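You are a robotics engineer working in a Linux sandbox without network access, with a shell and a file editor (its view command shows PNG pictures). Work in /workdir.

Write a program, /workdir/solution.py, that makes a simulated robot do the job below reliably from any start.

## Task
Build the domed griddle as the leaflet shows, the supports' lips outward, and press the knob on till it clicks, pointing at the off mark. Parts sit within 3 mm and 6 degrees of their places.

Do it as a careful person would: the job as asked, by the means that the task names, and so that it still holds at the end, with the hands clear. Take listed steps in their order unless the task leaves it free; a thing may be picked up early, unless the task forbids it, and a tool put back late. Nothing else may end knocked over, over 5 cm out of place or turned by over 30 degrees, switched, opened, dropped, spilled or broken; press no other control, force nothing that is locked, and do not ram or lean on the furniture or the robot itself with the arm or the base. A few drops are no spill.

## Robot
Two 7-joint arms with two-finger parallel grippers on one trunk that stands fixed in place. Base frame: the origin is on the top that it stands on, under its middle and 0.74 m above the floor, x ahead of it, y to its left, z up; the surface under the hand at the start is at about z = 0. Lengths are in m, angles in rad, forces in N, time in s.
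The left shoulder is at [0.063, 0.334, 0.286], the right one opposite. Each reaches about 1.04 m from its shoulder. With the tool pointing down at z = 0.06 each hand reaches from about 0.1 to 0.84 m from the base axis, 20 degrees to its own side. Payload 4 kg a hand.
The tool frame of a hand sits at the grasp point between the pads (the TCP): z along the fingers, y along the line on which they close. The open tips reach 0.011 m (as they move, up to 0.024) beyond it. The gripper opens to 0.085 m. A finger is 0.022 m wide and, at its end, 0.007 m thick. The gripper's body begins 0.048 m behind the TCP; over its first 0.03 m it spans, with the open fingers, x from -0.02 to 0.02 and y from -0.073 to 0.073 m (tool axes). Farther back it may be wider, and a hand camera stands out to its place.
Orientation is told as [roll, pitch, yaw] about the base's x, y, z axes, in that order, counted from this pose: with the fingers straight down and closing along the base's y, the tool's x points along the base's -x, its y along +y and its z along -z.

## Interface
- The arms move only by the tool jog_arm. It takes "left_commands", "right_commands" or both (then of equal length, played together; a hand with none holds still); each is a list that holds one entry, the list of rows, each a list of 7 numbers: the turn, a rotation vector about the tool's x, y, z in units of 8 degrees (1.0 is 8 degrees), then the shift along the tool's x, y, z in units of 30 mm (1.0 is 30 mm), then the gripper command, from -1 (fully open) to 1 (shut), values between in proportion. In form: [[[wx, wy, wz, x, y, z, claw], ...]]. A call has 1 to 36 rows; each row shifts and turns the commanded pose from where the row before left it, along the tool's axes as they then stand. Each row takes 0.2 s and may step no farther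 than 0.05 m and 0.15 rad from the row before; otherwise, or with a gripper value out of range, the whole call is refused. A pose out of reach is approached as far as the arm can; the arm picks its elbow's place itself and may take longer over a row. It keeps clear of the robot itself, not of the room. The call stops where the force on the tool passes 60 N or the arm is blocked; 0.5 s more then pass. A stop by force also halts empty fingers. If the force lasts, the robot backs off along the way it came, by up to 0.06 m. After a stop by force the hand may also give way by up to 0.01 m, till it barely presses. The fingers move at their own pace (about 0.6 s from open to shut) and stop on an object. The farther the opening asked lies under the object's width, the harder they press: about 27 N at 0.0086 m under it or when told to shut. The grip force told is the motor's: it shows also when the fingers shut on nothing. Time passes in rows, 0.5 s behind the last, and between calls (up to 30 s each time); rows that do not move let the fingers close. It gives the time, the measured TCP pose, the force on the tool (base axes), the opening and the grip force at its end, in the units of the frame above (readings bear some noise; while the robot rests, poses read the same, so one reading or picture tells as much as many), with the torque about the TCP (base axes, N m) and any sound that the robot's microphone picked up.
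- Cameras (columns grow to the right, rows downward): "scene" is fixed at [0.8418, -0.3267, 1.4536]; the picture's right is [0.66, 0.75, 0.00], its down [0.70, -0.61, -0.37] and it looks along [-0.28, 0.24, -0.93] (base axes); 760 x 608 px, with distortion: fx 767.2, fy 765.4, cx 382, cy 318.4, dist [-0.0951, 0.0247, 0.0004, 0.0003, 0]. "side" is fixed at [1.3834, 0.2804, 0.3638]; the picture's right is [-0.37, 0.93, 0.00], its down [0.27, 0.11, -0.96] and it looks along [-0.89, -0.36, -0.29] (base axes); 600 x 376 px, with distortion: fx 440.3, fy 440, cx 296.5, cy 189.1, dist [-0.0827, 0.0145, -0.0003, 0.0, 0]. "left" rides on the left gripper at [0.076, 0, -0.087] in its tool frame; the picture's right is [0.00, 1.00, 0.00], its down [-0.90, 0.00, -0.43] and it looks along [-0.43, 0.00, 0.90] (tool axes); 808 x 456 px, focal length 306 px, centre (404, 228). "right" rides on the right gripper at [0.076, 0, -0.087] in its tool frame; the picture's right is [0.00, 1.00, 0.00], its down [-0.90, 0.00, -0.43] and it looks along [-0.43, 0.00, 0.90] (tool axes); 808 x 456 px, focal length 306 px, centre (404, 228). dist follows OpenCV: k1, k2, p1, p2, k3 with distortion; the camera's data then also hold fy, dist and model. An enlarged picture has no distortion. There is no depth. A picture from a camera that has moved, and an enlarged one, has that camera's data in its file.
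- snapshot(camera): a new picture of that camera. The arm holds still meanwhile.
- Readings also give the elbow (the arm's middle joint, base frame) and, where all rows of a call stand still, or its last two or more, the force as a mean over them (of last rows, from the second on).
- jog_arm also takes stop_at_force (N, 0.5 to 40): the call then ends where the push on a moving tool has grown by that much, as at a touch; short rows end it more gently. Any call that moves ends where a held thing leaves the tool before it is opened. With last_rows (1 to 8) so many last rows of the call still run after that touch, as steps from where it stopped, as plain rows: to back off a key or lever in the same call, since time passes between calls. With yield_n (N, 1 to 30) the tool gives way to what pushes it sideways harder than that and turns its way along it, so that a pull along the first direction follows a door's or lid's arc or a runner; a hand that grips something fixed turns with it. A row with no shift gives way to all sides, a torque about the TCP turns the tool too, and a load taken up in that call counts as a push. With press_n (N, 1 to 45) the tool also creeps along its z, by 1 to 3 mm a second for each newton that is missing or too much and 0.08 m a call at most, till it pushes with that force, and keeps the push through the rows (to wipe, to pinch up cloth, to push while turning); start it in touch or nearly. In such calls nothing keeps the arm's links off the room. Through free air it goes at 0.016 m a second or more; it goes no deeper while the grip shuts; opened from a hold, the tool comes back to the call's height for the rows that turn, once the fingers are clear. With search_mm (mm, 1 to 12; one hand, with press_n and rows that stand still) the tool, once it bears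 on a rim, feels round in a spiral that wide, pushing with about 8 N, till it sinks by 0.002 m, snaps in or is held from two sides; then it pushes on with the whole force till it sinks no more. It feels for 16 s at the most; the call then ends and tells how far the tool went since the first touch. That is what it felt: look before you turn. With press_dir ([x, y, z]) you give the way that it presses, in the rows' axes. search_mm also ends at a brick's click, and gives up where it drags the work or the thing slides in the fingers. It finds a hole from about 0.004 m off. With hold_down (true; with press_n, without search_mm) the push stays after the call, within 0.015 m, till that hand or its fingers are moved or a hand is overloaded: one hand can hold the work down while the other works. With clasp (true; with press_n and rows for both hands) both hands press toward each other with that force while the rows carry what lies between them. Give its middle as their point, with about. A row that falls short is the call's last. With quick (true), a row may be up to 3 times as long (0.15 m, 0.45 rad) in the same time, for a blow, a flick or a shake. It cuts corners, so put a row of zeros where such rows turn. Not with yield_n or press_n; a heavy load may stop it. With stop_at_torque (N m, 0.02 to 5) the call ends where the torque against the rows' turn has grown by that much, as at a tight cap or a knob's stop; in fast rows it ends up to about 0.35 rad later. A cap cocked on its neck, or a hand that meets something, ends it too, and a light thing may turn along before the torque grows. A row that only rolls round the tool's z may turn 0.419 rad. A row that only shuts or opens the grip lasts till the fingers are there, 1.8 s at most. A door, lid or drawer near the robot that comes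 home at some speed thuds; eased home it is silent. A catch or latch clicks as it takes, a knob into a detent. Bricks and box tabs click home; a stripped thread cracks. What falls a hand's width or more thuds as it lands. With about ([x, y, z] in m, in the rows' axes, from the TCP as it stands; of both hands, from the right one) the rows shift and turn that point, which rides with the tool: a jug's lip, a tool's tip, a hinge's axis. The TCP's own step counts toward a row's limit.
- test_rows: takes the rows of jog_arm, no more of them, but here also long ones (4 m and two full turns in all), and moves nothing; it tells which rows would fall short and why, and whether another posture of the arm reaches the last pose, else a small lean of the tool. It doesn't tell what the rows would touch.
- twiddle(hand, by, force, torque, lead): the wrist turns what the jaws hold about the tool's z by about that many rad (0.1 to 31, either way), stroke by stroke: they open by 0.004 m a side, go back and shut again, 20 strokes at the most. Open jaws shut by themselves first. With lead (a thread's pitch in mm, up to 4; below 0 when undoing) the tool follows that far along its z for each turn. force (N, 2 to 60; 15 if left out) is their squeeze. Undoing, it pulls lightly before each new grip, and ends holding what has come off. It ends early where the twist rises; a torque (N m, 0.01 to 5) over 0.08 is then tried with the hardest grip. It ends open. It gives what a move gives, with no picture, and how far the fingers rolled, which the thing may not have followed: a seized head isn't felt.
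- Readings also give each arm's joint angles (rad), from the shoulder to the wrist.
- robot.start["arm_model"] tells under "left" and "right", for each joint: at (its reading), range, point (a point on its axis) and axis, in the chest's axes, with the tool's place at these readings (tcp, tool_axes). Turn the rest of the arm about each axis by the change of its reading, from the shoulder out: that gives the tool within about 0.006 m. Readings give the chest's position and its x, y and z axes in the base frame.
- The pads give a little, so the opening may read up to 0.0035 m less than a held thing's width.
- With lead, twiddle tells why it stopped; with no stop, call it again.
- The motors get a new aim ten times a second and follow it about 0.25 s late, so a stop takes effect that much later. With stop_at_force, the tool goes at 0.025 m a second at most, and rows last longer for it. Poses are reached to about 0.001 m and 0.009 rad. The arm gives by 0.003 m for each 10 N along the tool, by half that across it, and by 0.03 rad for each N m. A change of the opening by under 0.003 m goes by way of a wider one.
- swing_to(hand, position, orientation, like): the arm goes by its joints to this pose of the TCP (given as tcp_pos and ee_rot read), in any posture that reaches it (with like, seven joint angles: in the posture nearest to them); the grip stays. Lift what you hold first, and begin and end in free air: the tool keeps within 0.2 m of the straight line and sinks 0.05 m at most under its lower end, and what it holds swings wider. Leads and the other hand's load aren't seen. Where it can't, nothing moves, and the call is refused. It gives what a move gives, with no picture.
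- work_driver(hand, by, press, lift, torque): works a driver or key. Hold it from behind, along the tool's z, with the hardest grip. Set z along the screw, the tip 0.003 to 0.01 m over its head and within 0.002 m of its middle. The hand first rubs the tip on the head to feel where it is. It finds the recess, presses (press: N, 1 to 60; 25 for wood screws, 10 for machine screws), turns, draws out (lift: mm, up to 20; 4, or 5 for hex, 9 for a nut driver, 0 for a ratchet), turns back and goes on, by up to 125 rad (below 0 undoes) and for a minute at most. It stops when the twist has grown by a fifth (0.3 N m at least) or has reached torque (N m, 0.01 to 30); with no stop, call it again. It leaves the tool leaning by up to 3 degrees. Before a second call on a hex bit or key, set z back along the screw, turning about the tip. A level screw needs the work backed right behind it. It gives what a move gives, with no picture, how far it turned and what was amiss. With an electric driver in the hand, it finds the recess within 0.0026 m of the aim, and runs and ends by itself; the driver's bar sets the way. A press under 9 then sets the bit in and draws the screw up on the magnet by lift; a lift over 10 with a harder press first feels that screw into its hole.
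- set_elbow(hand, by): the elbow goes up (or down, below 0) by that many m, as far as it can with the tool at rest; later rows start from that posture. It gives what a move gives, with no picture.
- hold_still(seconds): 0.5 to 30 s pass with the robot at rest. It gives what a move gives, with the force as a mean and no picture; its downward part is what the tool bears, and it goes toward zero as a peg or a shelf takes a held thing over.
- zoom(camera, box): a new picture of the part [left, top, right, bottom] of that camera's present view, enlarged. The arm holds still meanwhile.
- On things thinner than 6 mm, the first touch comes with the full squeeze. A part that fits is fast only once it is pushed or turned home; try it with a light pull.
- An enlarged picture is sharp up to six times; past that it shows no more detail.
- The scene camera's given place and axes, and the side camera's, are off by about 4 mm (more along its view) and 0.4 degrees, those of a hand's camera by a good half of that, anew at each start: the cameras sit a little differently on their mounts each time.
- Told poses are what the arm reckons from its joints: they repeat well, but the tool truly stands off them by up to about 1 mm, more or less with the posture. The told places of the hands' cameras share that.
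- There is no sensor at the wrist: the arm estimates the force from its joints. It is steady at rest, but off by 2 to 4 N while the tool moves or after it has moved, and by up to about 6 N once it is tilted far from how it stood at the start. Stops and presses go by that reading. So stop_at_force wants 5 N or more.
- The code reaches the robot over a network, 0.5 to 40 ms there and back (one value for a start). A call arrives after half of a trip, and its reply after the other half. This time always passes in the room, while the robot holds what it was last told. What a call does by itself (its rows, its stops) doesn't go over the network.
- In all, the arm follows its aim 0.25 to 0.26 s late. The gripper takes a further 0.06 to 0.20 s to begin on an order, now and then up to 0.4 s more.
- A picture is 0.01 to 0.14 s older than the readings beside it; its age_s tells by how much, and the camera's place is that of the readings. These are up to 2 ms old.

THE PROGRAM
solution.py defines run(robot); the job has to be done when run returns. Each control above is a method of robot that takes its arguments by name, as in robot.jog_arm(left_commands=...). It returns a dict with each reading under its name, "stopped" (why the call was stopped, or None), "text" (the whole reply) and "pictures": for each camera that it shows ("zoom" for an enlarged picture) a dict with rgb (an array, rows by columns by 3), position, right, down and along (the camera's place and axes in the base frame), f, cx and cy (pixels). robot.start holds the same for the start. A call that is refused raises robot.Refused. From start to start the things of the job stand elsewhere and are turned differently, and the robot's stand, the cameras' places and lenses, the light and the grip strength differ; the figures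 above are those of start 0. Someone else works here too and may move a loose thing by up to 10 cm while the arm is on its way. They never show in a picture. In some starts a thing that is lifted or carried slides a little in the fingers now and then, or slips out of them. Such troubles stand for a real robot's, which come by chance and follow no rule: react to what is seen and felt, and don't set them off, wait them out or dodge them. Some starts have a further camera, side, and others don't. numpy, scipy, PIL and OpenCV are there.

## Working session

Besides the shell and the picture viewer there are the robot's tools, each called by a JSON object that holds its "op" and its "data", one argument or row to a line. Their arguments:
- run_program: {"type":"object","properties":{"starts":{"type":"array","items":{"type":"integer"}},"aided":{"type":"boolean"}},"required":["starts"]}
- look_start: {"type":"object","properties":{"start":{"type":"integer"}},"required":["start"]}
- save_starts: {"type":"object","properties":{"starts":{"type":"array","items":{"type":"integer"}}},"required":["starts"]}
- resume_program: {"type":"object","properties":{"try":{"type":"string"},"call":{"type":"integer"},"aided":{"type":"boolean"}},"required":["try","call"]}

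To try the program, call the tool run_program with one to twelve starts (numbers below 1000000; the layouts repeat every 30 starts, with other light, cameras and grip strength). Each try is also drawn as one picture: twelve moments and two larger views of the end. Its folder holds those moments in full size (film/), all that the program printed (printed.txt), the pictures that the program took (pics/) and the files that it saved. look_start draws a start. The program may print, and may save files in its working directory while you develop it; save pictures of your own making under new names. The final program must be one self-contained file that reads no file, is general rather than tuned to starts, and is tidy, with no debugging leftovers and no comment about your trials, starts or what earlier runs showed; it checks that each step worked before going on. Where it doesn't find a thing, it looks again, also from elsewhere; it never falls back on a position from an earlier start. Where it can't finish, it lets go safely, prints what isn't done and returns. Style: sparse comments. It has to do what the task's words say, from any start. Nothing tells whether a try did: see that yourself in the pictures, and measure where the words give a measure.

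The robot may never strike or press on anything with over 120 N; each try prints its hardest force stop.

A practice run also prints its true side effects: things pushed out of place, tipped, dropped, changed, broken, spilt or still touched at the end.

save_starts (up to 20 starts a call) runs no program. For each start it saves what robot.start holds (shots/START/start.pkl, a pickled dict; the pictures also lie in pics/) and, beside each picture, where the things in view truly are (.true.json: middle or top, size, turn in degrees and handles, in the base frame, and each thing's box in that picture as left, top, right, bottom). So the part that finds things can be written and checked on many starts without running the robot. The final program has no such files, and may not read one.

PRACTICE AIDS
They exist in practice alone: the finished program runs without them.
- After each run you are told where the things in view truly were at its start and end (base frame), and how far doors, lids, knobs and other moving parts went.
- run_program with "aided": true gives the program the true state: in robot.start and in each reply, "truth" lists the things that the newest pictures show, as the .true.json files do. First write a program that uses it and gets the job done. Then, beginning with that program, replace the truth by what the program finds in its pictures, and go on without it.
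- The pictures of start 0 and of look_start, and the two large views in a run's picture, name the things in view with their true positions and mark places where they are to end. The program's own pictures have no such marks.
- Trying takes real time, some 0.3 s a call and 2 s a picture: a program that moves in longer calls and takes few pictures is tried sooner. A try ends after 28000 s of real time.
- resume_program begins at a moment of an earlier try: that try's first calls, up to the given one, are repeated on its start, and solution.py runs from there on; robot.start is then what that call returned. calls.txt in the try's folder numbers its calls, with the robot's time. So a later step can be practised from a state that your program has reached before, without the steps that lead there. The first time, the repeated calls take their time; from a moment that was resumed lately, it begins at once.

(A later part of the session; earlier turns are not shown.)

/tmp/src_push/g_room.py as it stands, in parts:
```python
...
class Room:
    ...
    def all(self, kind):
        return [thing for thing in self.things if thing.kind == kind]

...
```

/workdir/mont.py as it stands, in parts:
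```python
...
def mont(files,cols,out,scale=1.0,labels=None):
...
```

```bash
cd /workdir && cat src/e_find.py; cat stats.py; ls runs | tail -15
```

```text
# ---------------------------------------------------------------- finding things by colour

# Mean and spread of red over green, blue over green and brightness (logarithms), counted from the table's.
COLOURS = {
    "blue": ((0.0, 0.0, -0.1), (0.06, 0.06, 0.45)),
    "pale": ((0.17, -0.16, 0.1), (0.06, 0.07, 0.3)),
    "dark": ((0.18, -0.16, -1.0), (0.08, 0.09, 0.3)),
    "red": ((0.9, -0.15, -0.9), (0.25, 0.12, 0.4)),
    "brass": ((0.4, -1.05, -0.35), (0.12, 0.25, 0.45)),
    "wood": ((0.42, -0.48, -0.2), (0.08, 0.1, 0.35)),
}


def tints(rgb):
    red, green, blue = cv2.split(np.log(cv2.GaussianBlur(rgb, (3, 3), 0).astype("f4") + 8))
    return cv2.merge([red - green, blue - green, green])


def table_tint(view):
    """The table's tint in a wide picture, or None if too little of it shows."""
    seen = tints(view.rgb)[::3, ::3][view.clear[::3, ::3] > 0]
    seen = seen[seen[:, 2] > np.percentile(seen[:, 2], 90) - 0.9]
    blue = seen[:, 1] - seen[:, 0]
    low, high = np.percentile(blue, [8, 96])
    return np.median(seen[blue > high - 0.13], 0) if high - low > 0.25 else None


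def sort_colours(view, table):
    """Gives each pixel a vote from -1 to 1 for each colour."""
    tint = tints(view.rgb) - table
    odds = [1 / (1 + (((tint - np.float32(mean)) / np.float32(spread)) ** 2).sum(-1) / 6) ** 4
            for mean, spread in COLOURS.values()]
    total = sum(odds) + 1e-12
    view.colours = {name: 2 * p / total - 1 for name, p in zip(COLOURS, odds)}


def votes(views, colour, points):
    """The views' joint vote for that colour at the points; 0 where none sees them."""
    total, weights = 0, 0.03
    for view in views:
        pixels = view.project(points)
        weight = view.holds(pixels) * sample(view.clear, pixels) * unit(view.eye - points)[..., 2].clip(0) ** 3
        total, weights = total + weight * sample(view.colours[colour], pixels), weights + weight
    return np.float32(total / weights)


def patch(xs, ys, z, counts=(5, 5)):
    return corners(np.linspace(*xs, counts[0]), np.linspace(*ys, counts[1]), [z])


def border(half, z, count=8):
    return np.vstack([patch((-half[0], half[0]), (-half[1], half[1]), z, c) for c in ((count, 2), (2, count))])


def round_probes(colour, inner, outer, z):
    return [(colour, 0.55, circle(inner, z, 12)), (colour, -0.3, circle(outer, z, 16)),
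            ("blue", 0.15, circle(outer, z, 16))]


# For each kind: the turn after which it looks the same, and level patches as (colour, weight, points).
PROBES = {
    "table": (PI, [("blue", 0.25, border(TABLE_HALF - 0.012, 0, 16)), ("blue", 0.15, border(TABLE_HALF - 0.06, 0)),
                   ("blue", -0.3, border(TABLE_HALF + 0.012, 0, 16)), ("blue", -0.3, border(TABLE_HALF + 0.06, 0))]),
    "leaflet": (2 * PI, [("pale", 0.25, patch((-0.2, 0.2), (-0.088, -0.088), 0.018, (12, 1))),
                         ("blue", -0.25, patch((-0.2, 0.2), (-0.06, -0.06), 0.066, (12, 1))),
                         ("blue", -0.15, patch((-0.2, 0.2), (-0.02, -0.02), 0.135, (12, 1))),
                         ("blue", 0.15, patch((-0.2, 0.2), (-0.115, -0.115), 0, (12, 1))),
                         ("blue", 0.2, patch((-0.225, 0.225), (-0.095, -0.06), 0.03, (2, 4)))]),
    "base": (2 * PI, [("pale", 0.3, patch((-0.104, 0.104), (-0.062, 0.128), PLATE, (6, 6))),
                      ("dark", 0.25, patch((-0.09, 0.09), (-0.126, -0.086), PLATE, (8, 3))),
                      ("dark", 0.15, np.array([apply(T, 0.008 * X) for T in SOCKETS]) + 0.05 * Z),
                      ("blue", 0.3, border(PLATE_HALF + 0.022, 0.02))]),
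    "dome": (PI, [("dark", 0.45, circle(0.085, 0.025, 16)), ("blue", 0.25, circle(0.122, 0.005, 16)),
                  ("wood", 0.3, patch((-0.13, 0.13), (-0.026, 0.026), 0.025, (2, 5)))]),
    "rack": (PI, [("wood", 0.65, patch((-0.072, 0.072), (-0.01, 0.01), 0.016, (10, 2))),
                  ("wood", -0.35, border((0.092, 0.03), 0.016))]),
    "body": (0, round_probes("pale", 0.021, 0.04, 0.028)),
    "ring": (0, round_probes("brass", 0.021, 0.038, 0.02)),
    "cap": (0, round_probes("dark", 0.021, 0.038, 0.015)),
    "knob": (0, round_probes("dark", 0.009, 0.026, 0.017)),
    "support": (0, [("red", 1.0, circle(0.004, 0.025, 8))]),
}


def scan(kind, views, centre, half, cell, allowed=None, count=1):
    """The likeliest poses of a thing in a square round centre, as (score, pose), the best first."""
    period, probes = PROBES[kind]
    size = max(np.linalg.norm(points[:, :2], axis=1).max() for _, _, points in probes)
    pad, n = int(size / cell) + 2, 2 * int(half / cell) + 1
    steps = (np.arange(n + 2 * pad) - n // 2 - pad) * cell
    grid = np.stack(np.meshgrid(centre[0] + steps, centre[1] + steps, [0]), -1)[:, :, 0]
    maps = {}
    for colour, _, points in probes:
        if (colour, points[0, 2]) not in maps:
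            maps[colour, points[0, 2]] = votes(views, colour, grid + points[0, 2] * Z)
    grid = grid[pad:-pad, pad:-pad]
    best, best_yaw = np.full((n, n), -1, "f4"), np.zeros((n, n))
    for yaw in np.linspace(0, period, int(period * size / cell / 1.5) + 1, endpoint=False):
        score = np.zeros((n, n), "f4")
        for colour, weight, points in probes:
            image = maps[colour, points[0, 2]]
            cells = np.round(points @ turn(-yaw * Z) / cell).astype(int) + pad
            score += weight / len(points) * sum(image[j:j + n, i:i + n] for i, j, _ in cells)
        if allowed:
            score[~allowed(grid, yaw)] = -1
        best_yaw[score > best] = yaw
        best = np.maximum(best, score)
    best = cv2.GaussianBlur(best, (3, 3), 0.6)
    found = []
    for _ in range(count):
        at = np.unravel_index(best.argmax(), best.shape)
        found.append((float(best[at]), frame(grid[at], yaw=best_yaw[at])))
        best[np.linalg.norm(grid - grid[at], axis=-1) < max(size, 0.032)] = -1
    return found


def leaning_dome(views, near, random):
    """The likeliest pose of a dome that may lean on something, bred from ever closer random guesses."""
    bars = patch((-0.13, 0.13), (-0.028, 0.028), 0.022, (2, 7))
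    beside = np.vstack([bars * [0.87, 1, 1], bars * [1.13, 1, 1], patch((-0.13, 0.13), (-0.043, 0.043), 0.022, (2, 2))])
    probes = (("dark", 0.25, circle(0.09, 0.012, 24)), ("dark", -0.2, circle(0.11, 0.005, 24)),
              ("wood", 0.4, bars), ("wood", -0.15, beside))
    spread, best = np.array([0.04, 0.04, 0.04, 0.25, 0.25, 0.4]), np.array([[*near[:2, 3], 0.05, 0, 0, yaw_of(near)]])
    for k in range(14):
        x = random.normal(random.choice(best, 4000), spread * 0.78**k)
        x[:, 2:5] = x[:, 2:5].clip((0, -0.6, -0.6), (0.12, 0.6, 0.6))
        poses = np.tile(np.eye(4), (len(x), 1, 1))
        poses[:, :3, :3], poses[:, :3, 3] = Rotation.from_euler("xyz", x[:, 3:]).as_matrix(), x[:, :3]
        score = sum(w * votes(views, colour, apply_each(poses, points)).mean(1) for colour, w, points in probes)
        best = x[np.argsort(-score)[:100]]
    return poses[score.argmax()]


# ---------------------------------------------------------------- small parts from close by

PAINT = {"body": "pale", "ring": "brass", "cap": "dark", "knob": "dark", "support": "red"}
LEVEL = (0.004, 0.004, 0.0003, 0.002, 0.002, 0.03)
RESTING = (0.003, 0.003, 0.0004, 0.01, 0.01, 0.2)
SEATED = (0.002, 0.002, 0.0004, 0.03, 0.03, 0.1)
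HELD = (0.003, 0.003, 0.003, 0.02, 0.02, 0.02)
LEANING = (0.003, 0.003, 0.004, 0.2, 0.2, 0.2)
# The ways in which each part can lie, as turns in degrees.
ROLLS = {
    "body": (0 * X, 90 * X, 180 * X, 56 * X),
    "ring": (0 * X, 90 * X, 180 * X),
    "cap": (0 * X, 90 * X, 180 * X),
    "knob": (0 * X, 90 * X, 180 * X),
    "support": (0 * X, 90 * X, -90 * X, 90 * Y, -90 * Y),
}
# The turns in which a disc, or a support, can lean on something.
LEANS = (tuple(angle * X for angle in (20, 40, 70, 110, 140, 160)),
         tuple(angle * axis for angle in (25, 50, 70, 110, 130) for axis in (X, -X, Y, -Y)))


class Sighting(SimpleNamespace):
    """A pose, with the shares of colour and of edges that speak for it."""

    def __bool__(self):
        return bool(self.edges > 0.35 and self.colour > -0.65 and max(self.colour, 0) + 2.5 * self.edges > 1.4)


def rests(kind, at, roll, step):
    """The part, rolled, lying on a level with its middle over the point; turned round in steps of degrees."""
    shape, R = SHAPES[kind], turn(np.radians(roll))
    middle = shape.middle * [kind != "body", 1, 1]
    lying = frame(np.r_[-(R @ middle)[:2], -(shape.vertices @ R[2]).min()], R)
    return [frame(at, yaw=np.radians(yaw)) @ lying for yaw in range(0, 360, step)]


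class Matcher:
    """Lays a part's outline and edges over a shrunk view, to see where they agree with it."""

    def __init__(self, kind, view, at, within):
        self.kind, self.shape, self.view = kind, SHAPES[kind], view
        self.shrink = max(1, round(view.scale(at) / 1300))
        self.scale = view.scale(at) / self.shrink
        self.pad = round((within + 0.1) * self.scale)
        small = [cv2.resize(image, None, fx=1 / self.shrink, fy=1 / self.shrink, interpolation=cv2.INTER_AREA)
                 for image in (view.colours[PAINT[kind]] * view.clear, view.smooth(0.5 + 0.5 * self.shrink))]
        dx, dy = (cv2.Sobel(small[1], -1, *order, scale=1 / 8) for order in ((1, 0), (0, 1)))
        power = (dx**2 + dy**2).sum(-1)
        self.vote, self.lines = np.pad(small[0], self.pad), []
        for angle in np.arange(8) * PI / 8:
            across = ((dx * np.float32(np.cos(angle)) + dy * np.float32(np.sin(angle))) ** 2).sum(-1)
            lines = (across / (power + 1e-9)) ** 4 * power / (power + 0.025**2)
            self.lines.append(np.pad(cv2.GaussianBlur(lines, (0, 0), 0.8), self.pad))

    def slide(self, T, within):
        """The best place for the pose within that distance on its level: score, colour share, pose."""
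        view, shape, reach = self.view, self.shape, round(within * self.scale)
        pixels = (view.project(apply(T, shape.vertices)) + 0.5) / self.shrink - 0.5
        low, high = np.int32(pixels.min(0)) - 4, np.int32(pixels.max(0)) + 5
        (left, top), (right, bottom) = low + self.pad - reach, high + self.pad + reach
        _, pixels, normals = edge_samples(shape, T, view)
        if min(left, top) < 0 or right > self.vote.shape[1] or bottom > self.vote.shape[0] or len(pixels) < 25:
            return -1.0, 0.0, T
        stamp = view.draw(np.zeros((high - low)[::-1], "f4"), [apply(T, s) for s in shape.solids], 1, self.shrink, low)
        rim = 0.4 * (cv2.dilate(stamp, np.ones((5, 5))) - stamp)
        colour = cv2.matchTemplate(self.vote[top:bottom, left:right], stamp - rim, cv2.TM_CCORR) - rim.sum()
        cells = np.round((pixels + 0.5) / self.shrink - 0.5).astype(int) + self.pad - reach
        ways = np.round(np.arctan2(normals[:, 1], normals[:, 0]) * 8 / PI).astype(int) % 8
        n = 2 * reach + 1
        edges = sum(self.lines[k][j:j + n, i:i + n] for (i, j), k in zip(cells, ways))
        worth = (0.5 if self.kind == "support" else 0.06) / (shape.radius * self.scale) ** 2
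        score = (edges - 0.25 * len(cells)) / len(shape.points) + worth * colour
        j, i = np.unravel_index(score.argmax(), score.shape)
        middle = apply(T, shape.middle)
        moved = view.on_level(view.project(middle) + np.array([i - reach, j - reach]) * self.shrink, middle[2])
        return score[j, i], colour[j, i] / stamp.sum(), shifted(T, moved - middle)


def pointer_light(view, T):
    """How much brighter a knob's pointer shows than its flanks, in units of a fair contrast; 1 if it is turned away."""
    if unit(view.eye - T[:3, 3]) @ T[:3, 2] < 0.3:
        return 1
    stripe, flanks = (patch((-x, x), (0.004, 0.012), POINTER[0, 2], (n, 6)) for x, n in ((0.0015, 5), (0.004, 2)))
    light, dark = (sample(view.smooth(1), view.project(apply(T, points))).mean() for points in (stripe, flanks))
    return (light - dark) / 0.2


def identify(kind, views, poses, within, spread=RESTING, intrusion=lambda T: 0):
    """The best of the poses, each slid over the last view and then fitted to all of them.

    intrusion(T) tells how deep the part would be in other things.
    """
    shape, tried, best = SHAPES[kind], [], Sighting(score=-9, colour=0, edges=0, pose=poses[0])
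    matchers = [Matcher(kind, view, apply(poses[0], shape.middle), within) for view in views]

    def score(T):
        marked = sum(np.clip(pointer_light(view, T) - 1, -1, 1) for view in views if kind == "knob")
        return sum(matcher.slide(T, 0.001)[0] for matcher in matchers) + 0.02 * (T[2, 2] > 0.9) + 0.05 * marked

    def spin_score(T):
        return pointer_light(views[-1], T) if kind == "knob" else matchers[-1].slide(T, 0)[0]

    for _, _, T in sorted((matchers[-1].slide(T, within) for T in poses), key=lambda f: -f[0] - 0.02 * f[2][2, 2]):
        fresh = len(tried) < (7 if kind == "support" else 4) and all(apart(T, U)[1] > 0.5 for U in tried)
        if fresh and intrusion(T) < 0.003 + spread[2]:
            tried.append(T)
            T = fit_pose(shape, matchers[-1].slide(T, 0.003)[2], views, spread, COARSE[2:])[0]
            if kind in ("body", "knob"):
                spun = [U for yaw in np.radians(range(0, 360, 5)) if intrusion(U := T @ frame(yaw=yaw)) < 0.003]
                T = max(spun, key=spin_score, default=T)
            T, share = fit_pose(shape, T, views, spread, FINE)
            if score(T) > best.score and intrusion(T) < 0.003:
                best = Sighting(score=score(T), colour=matchers[-1].slide(T, 0)[1], edges=share, pose=T)
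    return best


import re,glob,sys,numpy as np
from collections import defaultdict
R=defaultdict(list)
for f in sum([glob.glob(f'runs/{a}_*/log.txt') for a in sys.argv[1:]],[]):
    ctx='';
    for l in open(f):
        m=re.search(r'\] > (\w+)',l)
        if m: ctx=m.group(1)
        m=re.search(r'examine (\w+) (\w+) col(\S+) edg(\S+) .*ERR\[(.*?)\]',l)
        if m:
            e=np.linalg.norm(np.array(m.group(5).split(),float)); R[m.group(1),'comb' if ctx=='comb' else 'near',e<4.5 if not 4.5<e<15 else None].append((float(m.group(3)),float(m.group(4)),m.group(2)=='True'))
for k in sorted(R,key=str):
    A=np.array(R[k]); 
    if k[2]: print(k,len(A),'rejected',int((1-A[:,2]).sum()),'col',np.percentile(A[:,0],[0,5,50]).round(2),'edg',np.percentile(A[:,1],[0,5,50]).round(2))
    elif k[2] is False or k[2]==False: print(k,len(A),'accepted',[tuple(a) for a in A[A[:,2]>0][:,:2].tolist()][:12])
022_start5
022_start6
022_start9
023_start60
023_start61
023_start62
023_start63
023_start64
023_start65
023_start66
023_start67
023_start68
023_start69
023_start70
023_start71
```

{"op": "run_program", "data": {
  "starts": [102,103,104,105,106,107,108,109,110,111,112,113],
  "aided": false
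}}

```text
start 102: the program ran to its end; ended at 712 s after 419 calls; force stops 0; side effects: none; picture: runs/024_start102/film.png
truly, at the start (base frame, m): griddle base middle [0.485, -0.014, 0.034], turned 29.0 degrees; burner body middle [0.232, 0.039, 0.016], turned -30.0 degrees; flame ring middle [0.147, -0.061, 0.011], turned -117.0 degrees; burner cap middle [0.248, -0.314, 0.009], turned 104.0 degrees; dome support middle [0.328, -0.242, 0.026], turned -128.0 degrees; dome support middle [0.22, -0.185, 0.031], turned 0.0 degrees; dome support middle [0.108, -0.249, 0.026], turned -105.0 degrees; griddle dome middle [0.862, -0.022, 0.028], turned 178.0 degrees; control knob middle [0.265, -0.085, 0.011], turned -68.0 degrees; leaflet middle [0.575, -0.35, 0.133], turned -176.0 degrees
truly, at the end (base frame, m): griddle base middle [0.485, -0.014, 0.034], turned 29.0 degrees; burner body middle [0.48, 0.008, 0.04], turned 29.0 degrees; flame ring middle [0.474, 0.004, 0.059], turned -121.0 degrees; burner cap middle [0.475, 0.004, 0.072], turned 132.0 degrees; dome support middle [0.424, -0.078, 0.067], turned -121.0 degrees; dome support middle [0.571, 0.004, 0.067], turned -1.0 degrees; dome support middle [0.427, 0.09, 0.067], turned 119.0 degrees; griddle dome middle [0.474, 0.005, 0.11], turned -151.0 degrees; control knob middle [0.537, -0.106, 0.052], turned 30.0 degrees; leaflet middle [0.575, -0.35, 0.133], turned -176.0 degrees
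Trouble: the cap slipped out of the fingers
Trouble: the support slipped out of the fingers
Trouble: the support doesn't go in
Trouble: the dome slipped out of the fingers
Trouble: the dome may not sit right
The griddle is built.

start 103: the program ran to its end; ended at 414 s after 244 calls; force stops 0; side effects: none; picture: runs/024_start103/film.png
truly, at the start (base frame, m): griddle base middle [0.573, -0.019, 0.034], turned -162.0 degrees; burner body middle [0.303, 0.015, 0.016], turned 100.0 degrees; flame ring middle [0.117, 0.119, 0.011], turned 54.0 degrees; burner cap middle [-0.003, -0.16, 0.009], turned -158.0 degrees; dome support middle [0.295, -0.115, 0.026], turned -103.0 degrees; dome support middle [0.264, -0.057, 0.026], turned 30.0 degrees; dome support middle [0.211, -0.304, 0.026], turned 174.0 degrees; griddle dome middle [0.883, -0.09, 0.028], turned 93.0 degrees; control knob middle [0.149, -0.064, 0.011], turned 95.0 degrees; leaflet middle [0.519, -0.323, 0.133], turned -175.0 degrees
truly, at the end (base frame, m): griddle base middle [0.573, -0.019, 0.034], turned -162.0 degrees; burner body middle [0.573, -0.042, 0.04], turned -163.0 degrees; flame ring middle [0.58, -0.041, 0.059], turned 59.0 degrees; burner cap middle [0.579, -0.041, 0.072], turned -95.0 degrees; dome support middle [0.609, -0.132, 0.067], turned -73.0 degrees; dome support middle [0.646, 0.031, 0.067], turned 48.0 degrees; dome support middle [0.486, -0.019, 0.067], turned 167.0 degrees; griddle dome middle [0.581, -0.039, 0.11], turned 17.0 degrees; control knob middle [0.541, 0.082, 0.052], turned -162.0 degrees; leaflet middle [0.519, -0.323, 0.133], turned -175.0 degrees
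Trouble: the ring isn't gripped
Trouble: the ring isn't where it was
The griddle is built.

start 104: the program ran to its end; ended at 428 s after 252 calls; force stops 0; side effects: none; picture: runs/024_start104/film.png
truly, at the start (base frame, m): griddle base middle [0.468, 0.012, 0.034], turned -17.0 degrees; burner body middle [0.218, -0.011, 0.016], turned 15.0 degrees; flame ring middle [0.221, 0.112, 0.011], turned -179.0 degrees; burner cap middle [0.187, -0.099, 0.009], turned 100.0 degrees; dome support middle [0.354, -0.211, 0.026], turned -141.0 degrees; dome support middle [0.315, -0.343, 0.026], turned 118.0 degrees; dome support middle [0.242, -0.272, 0.026], turned -164.0 degrees; griddle dome middle [0.801, 0.046, 0.028], turned 166.0 degrees; control knob middle [0.263, -0.121, 0.011], turned 143.0 degrees; leaflet middle [0.561, -0.351, 0.133], turned 178.0 degrees
truly, at the end (base frame, m): griddle base middle [0.468, 0.012, 0.034], turned -17.0 degrees; burner body middle [0.481, 0.031, 0.04], turned -18.0 degrees; flame ring middle [0.474, 0.033, 0.059], turned 137.0 degrees; burner cap middle [0.474, 0.033, 0.072], turned 173.0 degrees; dome support middle [0.38, 0.012, 0.067], turned -167.0 degrees; dome support middle [0.503, 0.126, 0.067], turned 73.0 degrees; dome support middle [0.54, -0.037, 0.067], turned -47.0 degrees; griddle dome middle [0.475, 0.032, 0.11], turned 163.0 degrees; control knob middle [0.437, -0.089, 0.052], turned -18.0 degrees; leaflet middle [0.561, -0.351, 0.133], turned 178.0 degrees
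Trouble: the support slipped out of the fingers
The griddle is built.

start 105: the program ran to its end; ended at 354 s after 224 calls; force stops 0; side effects: none; picture: runs/024_start105/film.png
truly, at the start (base frame, m): griddle base middle [0.367, 0.216, 0.034], turned -84.0 degrees; burner body middle [0.241, 0.024, 0.016], turned -29.0 degrees; flame ring middle [0.655, -0.134, 0.011], turned -77.0 degrees; burner cap middle [0.36, -0.008, 0.009], turned -100.0 degrees; dome support middle [0.552, -0.028, 0.026], turned -19.0 degrees; dome support middle [0.426, 0.035, 0.026], turned -166.0 degrees; dome support middle [0.406, -0.215, 0.026], turned -23.0 degrees; griddle dome middle [0.331, 0.504, 0.028], turned 0.0 degrees; control knob middle [0.401, -0.151, 0.011], turned 101.0 degrees; leaflet middle [0.664, 0.249, 0.133], turned -88.0 degrees
truly, at the end (base frame, m): griddle base middle [0.367, 0.216, 0.034], turned -84.0 degrees; burner body middle [0.39, 0.212, 0.04], turned -84.0 degrees; flame ring middle [0.389, 0.219, 0.059], turned -12.0 degrees; burner cap middle [0.39, 0.22, 0.072], turned -78.0 degrees; dome support middle [0.486, 0.228, 0.067], turned 6.0 degrees; dome support middle [0.349, 0.13, 0.067], turned -114.0 degrees; dome support middle [0.333, 0.298, 0.067], turned 125.0 degrees; griddle dome middle [0.387, 0.218, 0.11], turned 96.0 degrees; control knob middle [0.262, 0.206, 0.052], turned -83.0 degrees; leaflet middle [0.664, 0.249, 0.133], turned -88.0 degrees
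The griddle is built.

start 106: the program ran to its end; ended at 526 s after 296 calls; force stops 0; side effects: none; picture: runs/024_start106/film.png
truly, at the start (base frame, m): griddle base middle [0.505, -0.06, 0.034], turned 23.0 degrees; burner body middle [0.167, 0.02, 0.016], turned 90.0 degrees; flame ring middle [0.015, -0.131, 0.011], turned -14.0 degrees; burner cap middle [0.28, 0.065, 0.009], turned -115.0 degrees; dome support middle [0.307, -0.136, 0.026], turned 1.0 degrees; dome support middle [0.288, -0.077, 0.026], turned -34.0 degrees; dome support middle [0.231, -0.268, 0.026], turned 138.0 degrees; griddle dome middle [0.814, -0.062, 0.028], turned 93.0 degrees; control knob middle [0.208, -0.061, 0.011], turned 161.0 degrees; leaflet middle [0.494, -0.359, 0.133], turned 180.0 degrees
truly, at the end (base frame, m): griddle base middle [0.505, -0.06, 0.034], turned 23.0 degrees; burner body middle [0.503, -0.037, 0.04], turned 23.0 degrees; flame ring middle [0.497, -0.039, 0.059], turned 30.0 degrees; burner cap middle [0.497, -0.039, 0.072], turned -148.0 degrees; dome support middle [0.459, 0.05, 0.067], turned 113.0 degrees; dome support middle [0.593, -0.052, 0.067], turned -7.0 degrees; dome support middle [0.438, -0.117, 0.067], turned -127.0 degrees; griddle dome middle [0.496, -0.038, 0.11], turned 22.0 degrees; control knob middle [0.546, -0.158, 0.052], turned 23.0 degrees; leaflet middle [0.494, -0.359, 0.133], turned 180.0 degrees
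Trouble: the hand met something
Trouble: the cap isn't where it was
Trouble: the support slipped out of the fingers
Trouble: the support slipped out of the fingers
The griddle is built.

start 107: the program ran to its end; ended at 350 s after 231 calls; force stops 0; side effects: none; picture: runs/024_start107/film.png
truly, at the start (base frame, m): griddle base middle [0.438, 0.095, 0.034], turned 15.0 degrees; burner body middle [0.206, 0.084, 0.016], turned 16.0 degrees; flame ring middle [0.118, 0.025, 0.011], turned 81.0 degrees; burner cap middle [0.078, -0.147, 0.009], turned 37.0 degrees; dome support middle [0.261, -0.112, 0.026], turned -45.0 degrees; dome support middle [0.22, -0.185, 0.031], turned 0.0 degrees; dome support middle [0.228, -0.233, 0.026], turned 72.0 degrees; griddle dome middle [0.887, -0.102, 0.028], turned -75.0 degrees; control knob middle [0.197, -0.006, 0.011], turned -103.0 degrees; leaflet middle [0.494, -0.361, 0.133], turned 178.0 degrees
truly, at the end (base frame, m): griddle base middle [0.438, 0.095, 0.034], turned 15.0 degrees; burner body middle [0.438, 0.119, 0.04], turned 14.0 degrees; flame ring middle [0.432, 0.117, 0.059], turned 51.0 degrees; burner cap middle [0.432, 0.117, 0.072], turned 112.0 degrees; dome support middle [0.363, 0.048, 0.067], turned -135.0 degrees; dome support middle [0.526, 0.091, 0.067], turned -15.0 degrees; dome support middle [0.407, 0.211, 0.067], turned 105.0 degrees; griddle dome middle [0.432, 0.117, 0.11], turned -166.0 degrees; control knob middle [0.465, -0.007, 0.052], turned 15.0 degrees
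The griddle is built.

start 108: the program ran to its end; ended at 320 s after 204 calls; force stops 0; side effects: none; picture: runs/024_start108/film.png
truly, at the start (base frame, m): griddle base middle [0.336, 0.145, 0.034], turned -133.0 degrees; burner body middle [0.153, 0.078, 0.016], turned -132.0 degrees; flame ring middle [0.239, -0.202, 0.011], turned -31.0 degrees; burner cap middle [0.077, -0.153, 0.009], turned -137.0 degrees; dome support middle [0.191, -0.005, 0.026], turned 55.0 degrees; dome support middle [0.125, -0.009, 0.026], turned -163.0 degrees; dome support middle [0.19, -0.281, 0.026], turned 82.0 degrees; griddle dome middle [0.587, 0.371, 0.028], turned 60.0 degrees; control knob middle [0.059, 0.095, 0.011], turned 157.0 degrees; leaflet middle [0.552, -0.024, 0.133], turned -137.0 degrees
truly, at the end (base frame, m): griddle base middle [0.336, 0.145, 0.034], turned -133.0 degrees; burner body middle [0.348, 0.124, 0.04], turned -133.0 degrees; flame ring middle [0.353, 0.13, 0.059], turned -28.0 degrees; burner cap middle [0.353, 0.13, 0.072], turned -133.0 degrees; dome support middle [0.374, 0.224, 0.067], turned 78.0 degrees; dome support middle [0.26, 0.1, 0.067], turned -162.0 degrees; dome support middle [0.424, 0.064, 0.067], turned -42.0 degrees; griddle dome middle [0.353, 0.13, 0.11], turned 47.0 degrees; control knob middle [0.259, 0.216, 0.052], turned -133.0 degrees; leaflet middle [0.552, -0.024, 0.133], turned -137.0 degrees
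The griddle is built.

start 109: the program ran to its end; ended at 404 s after 233 calls; force stops 0; side effects: none; picture: runs/024_start109/film.png
truly, at the start (base frame, m): griddle base middle [0.41, 0.213, 0.034], turned -92.0 degrees; burner body middle [0.16, 0.092, 0.016], turned 3.0 degrees; flame ring middle [0.293, -0.176, 0.011], turned -50.0 degrees; burner cap middle [0.327, 0.0, 0.009], turned 135.0 degrees; dome support middle [0.42, -0.042, 0.026], turned 117.0 degrees; dome support middle [0.411, -0.08, 0.011], turned -164.0 degrees; dome support middle [0.374, -0.198, 0.026], turned -134.0 degrees; griddle dome middle [0.385, 0.493, 0.028], turned -159.0 degrees; control knob middle [0.375, -0.138, 0.011], turned -82.0 degrees; leaflet middle [0.664, 0.2, 0.133], turned -90.0 degrees
truly, at the end (base frame, m): griddle base middle [0.41, 0.213, 0.034], turned -92.0 degrees; burner body middle [0.433, 0.205, 0.04], turned -92.0 degrees; flame ring middle [0.434, 0.212, 0.059], turned 38.0 degrees; burner cap middle [0.434, 0.211, 0.072], turned -165.0 degrees; dome support middle [0.388, 0.298, 0.067], turned 118.0 degrees; dome support middle [0.381, 0.13, 0.067], turned -122.0 degrees; dome support middle [0.53, 0.208, 0.067], turned -2.0 degrees; griddle dome middle [0.434, 0.213, 0.11], turned -92.0 degrees; control knob middle [0.305, 0.217, 0.052], turned -93.0 degrees; leaflet middle [0.664, 0.2, 0.133], turned -90.0 degrees
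Trouble: the hand met something
The griddle is built.

start 110: the program ran to its end; ended at 377 s after 227 calls; force stops 0; side effects: none; picture: runs/024_start110/film.png
truly, at the start (base frame, m): griddle base middle [0.323, 0.147, 0.034], turned -144.0 degrees; burner body middle [0.025, 0.114, 0.016], turned -156.0 degrees; flame ring middle [0.084, -0.118, 0.011], turned -10.0 degrees; burner cap middle [0.264, -0.256, 0.009], turned 131.0 degrees; dome support middle [0.325, -0.088, 0.026], turned 112.0 degrees; dome support middle [0.278, -0.128, 0.026], turned 141.0 degrees; dome support middle [0.196, -0.207, 0.026], turned -15.0 degrees; griddle dome middle [0.414, 0.43, 0.028], turned 131.0 degrees; control knob middle [0.106, 0.051, 0.011], turned 167.0 degrees; leaflet middle [0.537, -0.062, 0.133], turned -135.0 degrees
truly, at the end (base frame, m): griddle base middle [0.323, 0.147, 0.034], turned -144.0 degrees; burner body middle [0.331, 0.125, 0.04], turned -144.0 degrees; flame ring middle [0.337, 0.128, 0.059], turned 26.0 degrees; burner cap middle [0.337, 0.128, 0.072], turned 169.0 degrees; dome support middle [0.24, 0.118, 0.067], turned -174.0 degrees; dome support middle [0.376, 0.218, 0.067], turned 66.0 degrees; dome support middle [0.394, 0.05, 0.067], turned -54.0 degrees; griddle dome middle [0.338, 0.129, 0.11], turned -144.0 degrees; control knob middle [0.261, 0.232, 0.052], turned -144.0 degrees; leaflet middle [0.537, -0.062, 0.133], turned -135.0 degrees
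Trouble: the body isn't gripped
Trouble: the body isn't where it was
The griddle is built.

start 111: the program ran to its end; ended at 486 s after 300 calls; force stops 0; side effects: none; picture: runs/024_start111/film.png
truly, at the start (base frame, m): griddle base middle [0.544, 0.011, 0.034], turned -94.0 degrees; burner body middle [0.317, 0.071, 0.016], turned -138.0 degrees; flame ring middle [0.2, 0.047, 0.011], turned 53.0 degrees; burner cap middle [0.056, -0.104, 0.009], turned 135.0 degrees; dome support middle [0.261, -0.289, 0.026], turned 25.0 degrees; dome support middle [0.22, -0.185, 0.031], turned 0.0 degrees; dome support middle [0.187, -0.293, 0.026], turned -48.0 degrees; griddle dome middle [0.863, 0.029, 0.028], turned 64.0 degrees; control knob middle [0.223, -0.068, 0.011], turned 25.0 degrees; leaflet middle [0.599, -0.286, 0.133], turned -176.0 degrees
truly, at the end (base frame, m): griddle base middle [0.544, 0.011, 0.034], turned -94.0 degrees; burner body middle [0.565, 0.003, 0.04], turned -94.0 degrees; flame ring middle [0.566, 0.01, 0.059], turned -38.0 degrees; burner cap middle [0.565, 0.01, 0.072], turned 151.0 degrees; dome support middle [0.512, -0.07, 0.067], turned -124.0 degrees; dome support middle [0.524, 0.097, 0.067], turned 116.0 degrees; dome support middle [0.663, 0.003, 0.067], turned -4.0 degrees; griddle dome middle [0.566, 0.009, 0.11], turned 85.0 degrees; control knob middle [0.438, 0.019, 0.052], turned -95.0 degrees; leaflet middle [0.599, -0.286, 0.133], turned -176.0 degrees
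Trouble: the support doesn't sit right
Trouble: the support isn't where it was
The griddle is built.

start 112: the program ran to its end; ended at 366 s after 235 calls; force stops 0; side effects: none; picture: runs/024_start112/film.png
truly, at the start (base frame, m): griddle base middle [0.353, 0.18, 0.034], turned -78.0 degrees; burner body middle [0.184, -0.049, 0.016], turned -37.0 degrees; flame ring middle [0.251, -0.177, 0.011], turned -158.0 degrees; burner cap middle [0.348, -0.14, 0.009], turned -59.0 degrees; dome support middle [0.457, -0.042, 0.026], turned 58.0 degrees; dome support middle [0.57, -0.076, 0.026], turned 1.0 degrees; dome support middle [0.524, -0.192, 0.026], turned 30.0 degrees; griddle dome middle [0.3, 0.561, 0.028], turned 34.0 degrees; control knob middle [0.407, -0.026, 0.011], turned 152.0 degrees; leaflet middle [0.659, 0.208, 0.133], turned -94.0 degrees
truly, at the end (base frame, m): griddle base middle [0.353, 0.18, 0.034], turned -78.0 degrees; burner body middle [0.376, 0.178, 0.04], turned -78.0 degrees; flame ring middle [0.375, 0.184, 0.059], turned -133.0 degrees; burner cap middle [0.374, 0.184, 0.072], turned 11.0 degrees; dome support middle [0.47, 0.204, 0.067], turned 12.0 degrees; dome support middle [0.345, 0.092, 0.067], turned -108.0 degrees; dome support middle [0.31, 0.257, 0.067], turned 132.0 degrees; griddle dome middle [0.374, 0.184, 0.11], turned 102.0 degrees; control knob middle [0.25, 0.159, 0.052], turned -78.0 degrees; leaflet middle [0.659, 0.208, 0.133], turned -94.0 degrees
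The griddle is built.

start 113: the program ran to its end; ended at 387 s after 225 calls; force stops 0; side effects: none; picture: runs/024_start113/film.png
truly, at the start (base frame, m): griddle base middle [0.315, 0.127, 0.034], turned -127.0 degrees; burner body middle [0.022, 0.119, 0.016], turned -146.0 degrees; flame ring middle [0.071, -0.221, 0.011], turned -132.0 degrees; burner cap middle [0.047, -0.096, 0.009], turned -47.0 degrees; dome support middle [0.305, -0.188, 0.026], turned -163.0 degrees; dome support middle [0.119, -0.151, 0.026], turned 109.0 degrees; dome support middle [0.168, -0.117, 0.026], turned 175.0 degrees; griddle dome middle [0.526, 0.41, 0.028], turned 80.0 degrees; control knob middle [0.077, 0.046, 0.011], turned 45.0 degrees; leaflet middle [0.553, -0.039, 0.133], turned -136.0 degrees
truly, at the end (base frame, m): griddle base middle [0.315, 0.127, 0.034], turned -127.0 degrees; burner body middle [0.328, 0.108, 0.04], turned -126.0 degrees; flame ring middle [0.332, 0.113, 0.059], turned 163.0 degrees; burner cap middle [0.332, 0.113, 0.072], turned -40.0 degrees; dome support middle [0.244, 0.074, 0.067], turned -157.0 degrees; dome support middle [0.411, 0.055, 0.067], turned -37.0 degrees; dome support middle [0.345, 0.21, 0.067], turned 83.0 degrees; griddle dome middle [0.333, 0.114, 0.11], turned 53.0 degrees; control knob middle [0.231, 0.19, 0.052], turned -127.0 degrees; leaflet middle [0.553, -0.039, 0.133], turned -136.0 degrees
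Trouble: the knob can't be put there with this grip
The griddle is built.
```

```bash
cd /workdir; cp solution.py /tmp/sol_024.py; rm -rf /tmp/src_024; cp -r src /tmp/src_024; ls runs/024_start102 runs/024_start102/film; ls runs/024_start102/pics | wc -l; head -5 runs/024_start102/calls.txt | cut -c1-300; cat runs/024_start102/printed.txt; cat mont.py
```

```text
runs/024_start102:
calls.txt
film
film.png
pics
printed.txt
solution.py

runs/024_start102/film:
00_0s.png
01_23s.png
02_68s.png
03_95s.png
04_136s.png
05_168s.png
06_226s.png
07_282s.png
08_409s.png
09_509s.png
10_668s.png
11_712s.png
272
1 5.6 s swing_to
2 5.6 s snapshot
3 8.8 s swing_to
4 10.7 s swing_to
5 16.6 s swing_to
Trouble: the cap slipped out of the fingers
Trouble: the support slipped out of the fingers
Trouble: the support doesn't go in
Trouble: the dome slipped out of the fingers
Trouble: the dome may not sit right
The griddle is built.
import sys,numpy as np
from PIL import Image,ImageDraw
def mont(files,cols,out,scale=1.0,labels=None):
    ims=[Image.open(f).convert('RGB') if isinstance(f,str) else Image.fromarray(f) for f in files]
    w=int(max(i.width for i in ims)*scale);h=int(max(i.height for i in ims)*scale)
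    rows=(len(ims)+cols-1)//cols
    M=Image.new('RGB',(w*cols,h*rows))
    for k,i in enumerate(ims):
        j=i.resize((int(i.width*scale),int(i.height*scale)),Image.LANCZOS)
        if labels: ImageDraw.Draw(j).text((3,3),str(labels[k]),fill=(255,255,0))
        M.paste(j,((k%cols)*w,(k//cols)*h))
    M.save(out)
if __name__=='__main__':
    mont(sys.argv[4:],int(sys.argv[2]),sys.argv[1],float(sys.argv[3]),[f.split('/')[-1][:7] for f in sys.argv[4:]])
```

View /workdir/runs/024_start102/film.png

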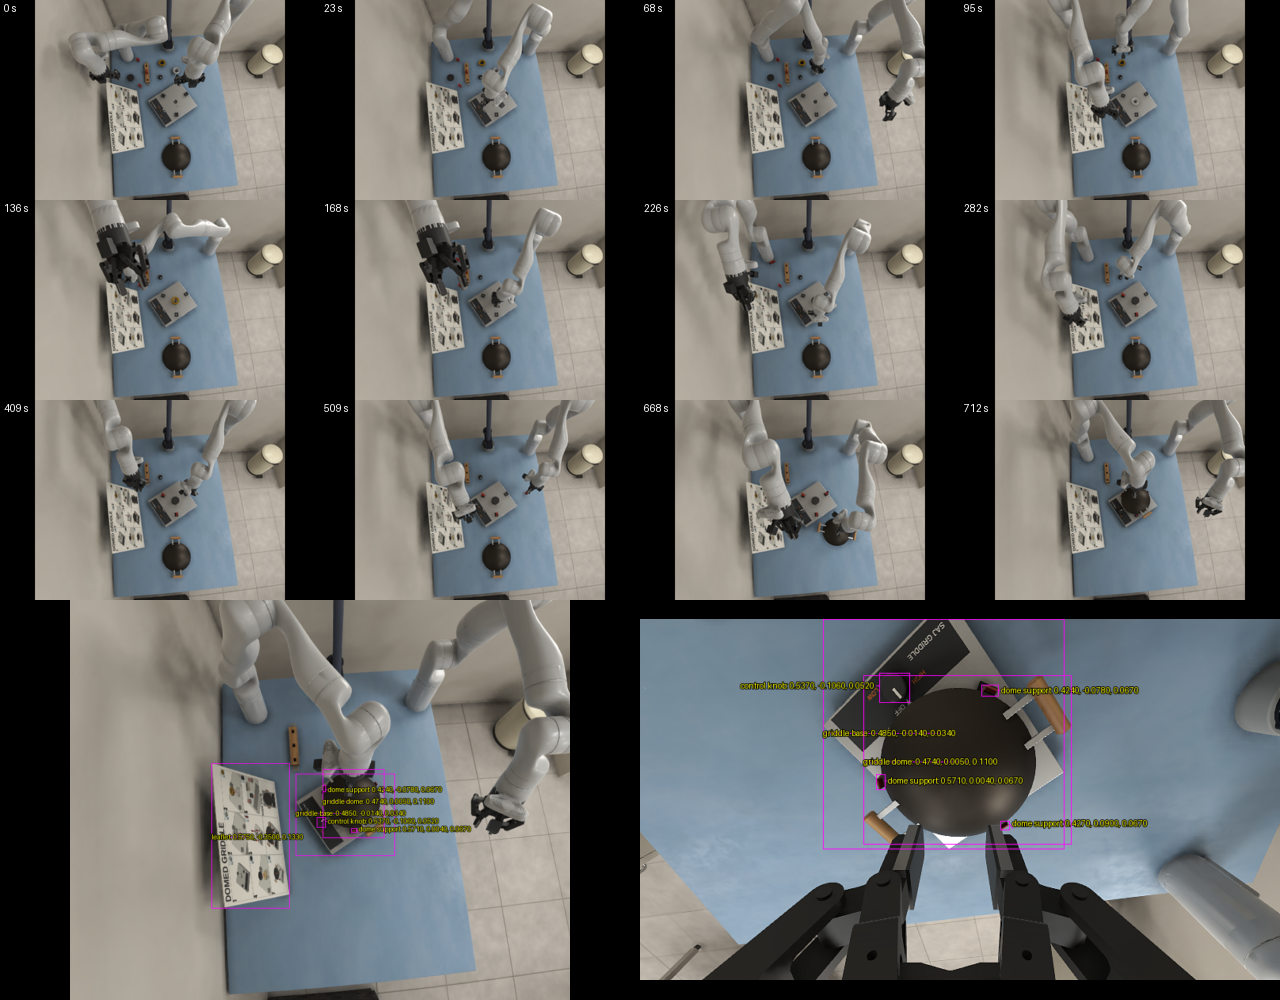

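```bash
cd /workdir && cat > endcheck.py <<'E'
import sys, numpy as np
# rows: start | base x y yaw | body x y z yaw | ring x y z | cap x y z | 3 x support x y z yaw | dome x y z yaw | knob x y z yaw
def R(a): a=np.radians(a); return np.array([[np.cos(a),-np.sin(a)],[np.sin(a),np.cos(a)]])
def w(a,p=360): return abs((a+p/2)%p-p/2)
for l in sys.stdin:
    if not l.strip(): continue
    P=[np.array(x.split(),float) for x in l.split('|')]; n=int(P[0][0]); b=P[1]; yaw=b[2]
    def off(p,xy,z): return np.linalg.norm(np.r_[p[:2]-b[:2]-R(yaw)@np.array(xy)*1e3, p[2]-z])
    out=[('body',off(P[2],(0.0069,0.0225),40),w(P[2][3]-yaw)),('ring',off(P[3],(0,0.0225),59),0),('cap',off(P[4],(0,0.0225),72),0)]
    used=set()
    for s in P[5:8]:
        d,a=min((off(s,np.array((0,0.0225))+R(a)@(0.0975,0),67),a) for a in (90,210,330)); used.add(a); out.append(('sup',d,w(s[3]-yaw-a)))
    out+=[('dome',off(P[8],(0,0.0225),110),w(P[8][3]-yaw,180)),('knob',off(P[9],(0,-0.106),52),w(P[9][3]-yaw))]
    ok=len(used)==3 and all(d<=3 and a<=6 for _,d,a in out)
    print(n,'OK ' if ok else 'BAD',' '.join(f'{k} {d:.1f}/{a:.0f}' for k,d,a in out))
E
python3 endcheck.py <<'E'
102|485 -14 29|480 8 40 29|474 4 59|475 4 72|424 -78 67 -121|571 4 67 -1|427 90 67 119|474 5 110 -151|537 -106 52 30
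103|573 -19 -162|573 -42 40 -163|580 -41 59|579 -41 72|609 -132 67 -73|646 31 67 48|486 -19 67 167|581 -39 110 17|541 82 52 -162
104|468 12 -17|481 31 40 -18|474 33 59|474 33 72|380 12 67 -167|503 126 67 73|540 -37 67 -47|475 32 110 163|437 -89 52 -18
105|367 216 -84|390 212 40 -84|389 219 59|390 220 72|486 228 67 6|349 130 67 -114|333 298 67 125|387 218 110 96|262 206 52 -83
106|505 -60 23|503 -37 40 23|497 -39 59|497 -39 72|459 50 67 113|593 -52 67 -7|438 -117 67 -127|496 -38 110 22|546 -158 52 23
107|438 95 15|438 119 40 14|432 117 59|432 117 72|363 48 67 -135|526 91 67 -15|407 211 67 105|432 117 110 -166|465 -7 52 15
108|336 145 -133|348 124 40 -133|353 130 59|353 130 72|374 224 67 78|260 100 67 -162|424 64 67 -42|353 130 110 47|259 216 52 -133
109|410 213 -92|433 205 40 -92|434 212 59|434 211 72|388 298 67 118|381 130 67 -122|530 208 67 -2|434 213 110 -92|305 217 52 -93
110|323 147 -144|331 125 40 -144|337 128 59|337 128 72|240 118 67 -174|376 218 67 66|394 50 67 -54|338 129 110 -144|261 232 52 -144
111|544 11 -94|565 3 40 -94|566 10 59|565 10 72|512 -70 67 -124|524 97 67 116|663 3 67 -4|566 9 110 85|438 19 52 -95
112|353 180 -78|376 178 40 -78|375 184 59|374 184 72|470 204 67 12|345 92 67 -108|310 257 67 132|374 184 110 102|250 159 52 -78
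113|315 127 -127|328 108 40 -126|332 113 59|332 113 72|244 74 67 -157|411 55 67 -37|345 210 67 83|333 114 110 53|231 190 52 -127
E
python3 - <<'E'
from PIL import Image
import glob
from mont import mont
import numpy as np
ims=[];lab=[]
for n in range(102,114):
    im=np.array(Image.open(f'runs/024_start{n}/film.png').convert('RGB')); ims.append(im[610:990,640:]); lab.append(n)
mont(ims,3,'/tmp/ends.png',0.85,lab)
E
```

```text
102 OK  body 1.0/0 ring 1.7/0 cap 1.9/0 sup 0.2/0 sup 0.6/0 sup 1.0/0 dome 0.7/0 knob 0.9/1
103 OK  body 0.7/1 ring 0.6/0 cap 1.1/0 sup 1.6/1 sup 1.3/0 sup 1.8/1 dome 1.7/1 knob 0.8/0
104 OK  body 0.5/1 ring 0.8/0 cap 0.8/0 sup 0.6/0 sup 0.8/0 sup 1.3/0 dome 1.6/0 knob 0.4/1
105 OK  body 0.5/0 ring 0.7/0 cap 1.8/0 sup 0.6/0 sup 1.0/0 sup 1.2/1 dome 2.4/0 knob 1.2/1
106 OK  body 0.6/0 ring 0.8/0 cap 0.8/0 sup 1.0/0 sup 0.8/0 sup 0.5/0 dome 1.3/1 knob 0.6/0
107 OK  body 1.0/1 ring 0.3/0 cap 0.3/0 sup 0.3/0 sup 0.6/0 sup 0.1/0 dome 0.3/1 knob 0.6/0
108 OK  body 0.7/0 ring 0.6/0 cap 0.6/0 sup 0.8/1 sup 1.4/1 sup 0.9/1 dome 0.6/0 knob 1.4/0
109 OK  body 0.8/0 ring 1.5/0 cap 1.9/0 sup 1.3/0 sup 0.5/0 sup 0.8/0 dome 1.7/0 knob 1.0/1
110 OK  body 0.4/0 ring 1.1/0 cap 1.1/0 sup 1.0/0 sup 0.2/0 sup 0.5/0 dome 1.8/0 knob 0.8/0
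111 OK  body 1.1/0 ring 0.7/0 cap 1.6/0 sup 1.4/0 sup 0.3/0 sup 0.8/0 dome 0.6/1 knob 0.7/1
112 OK  body 0.4/0 ring 0.7/0 cap 1.2/0 sup 1.0/0 sup 0.1/0 sup 0.3/0 dome 1.2/0 knob 1.2/0
113 OK  body 0.8/1 ring 1.1/0 cap 1.1/0 sup 1.6/0 sup 0.3/0 sup 0.3/0 dome 0.5/0 knob 1.0/0
```

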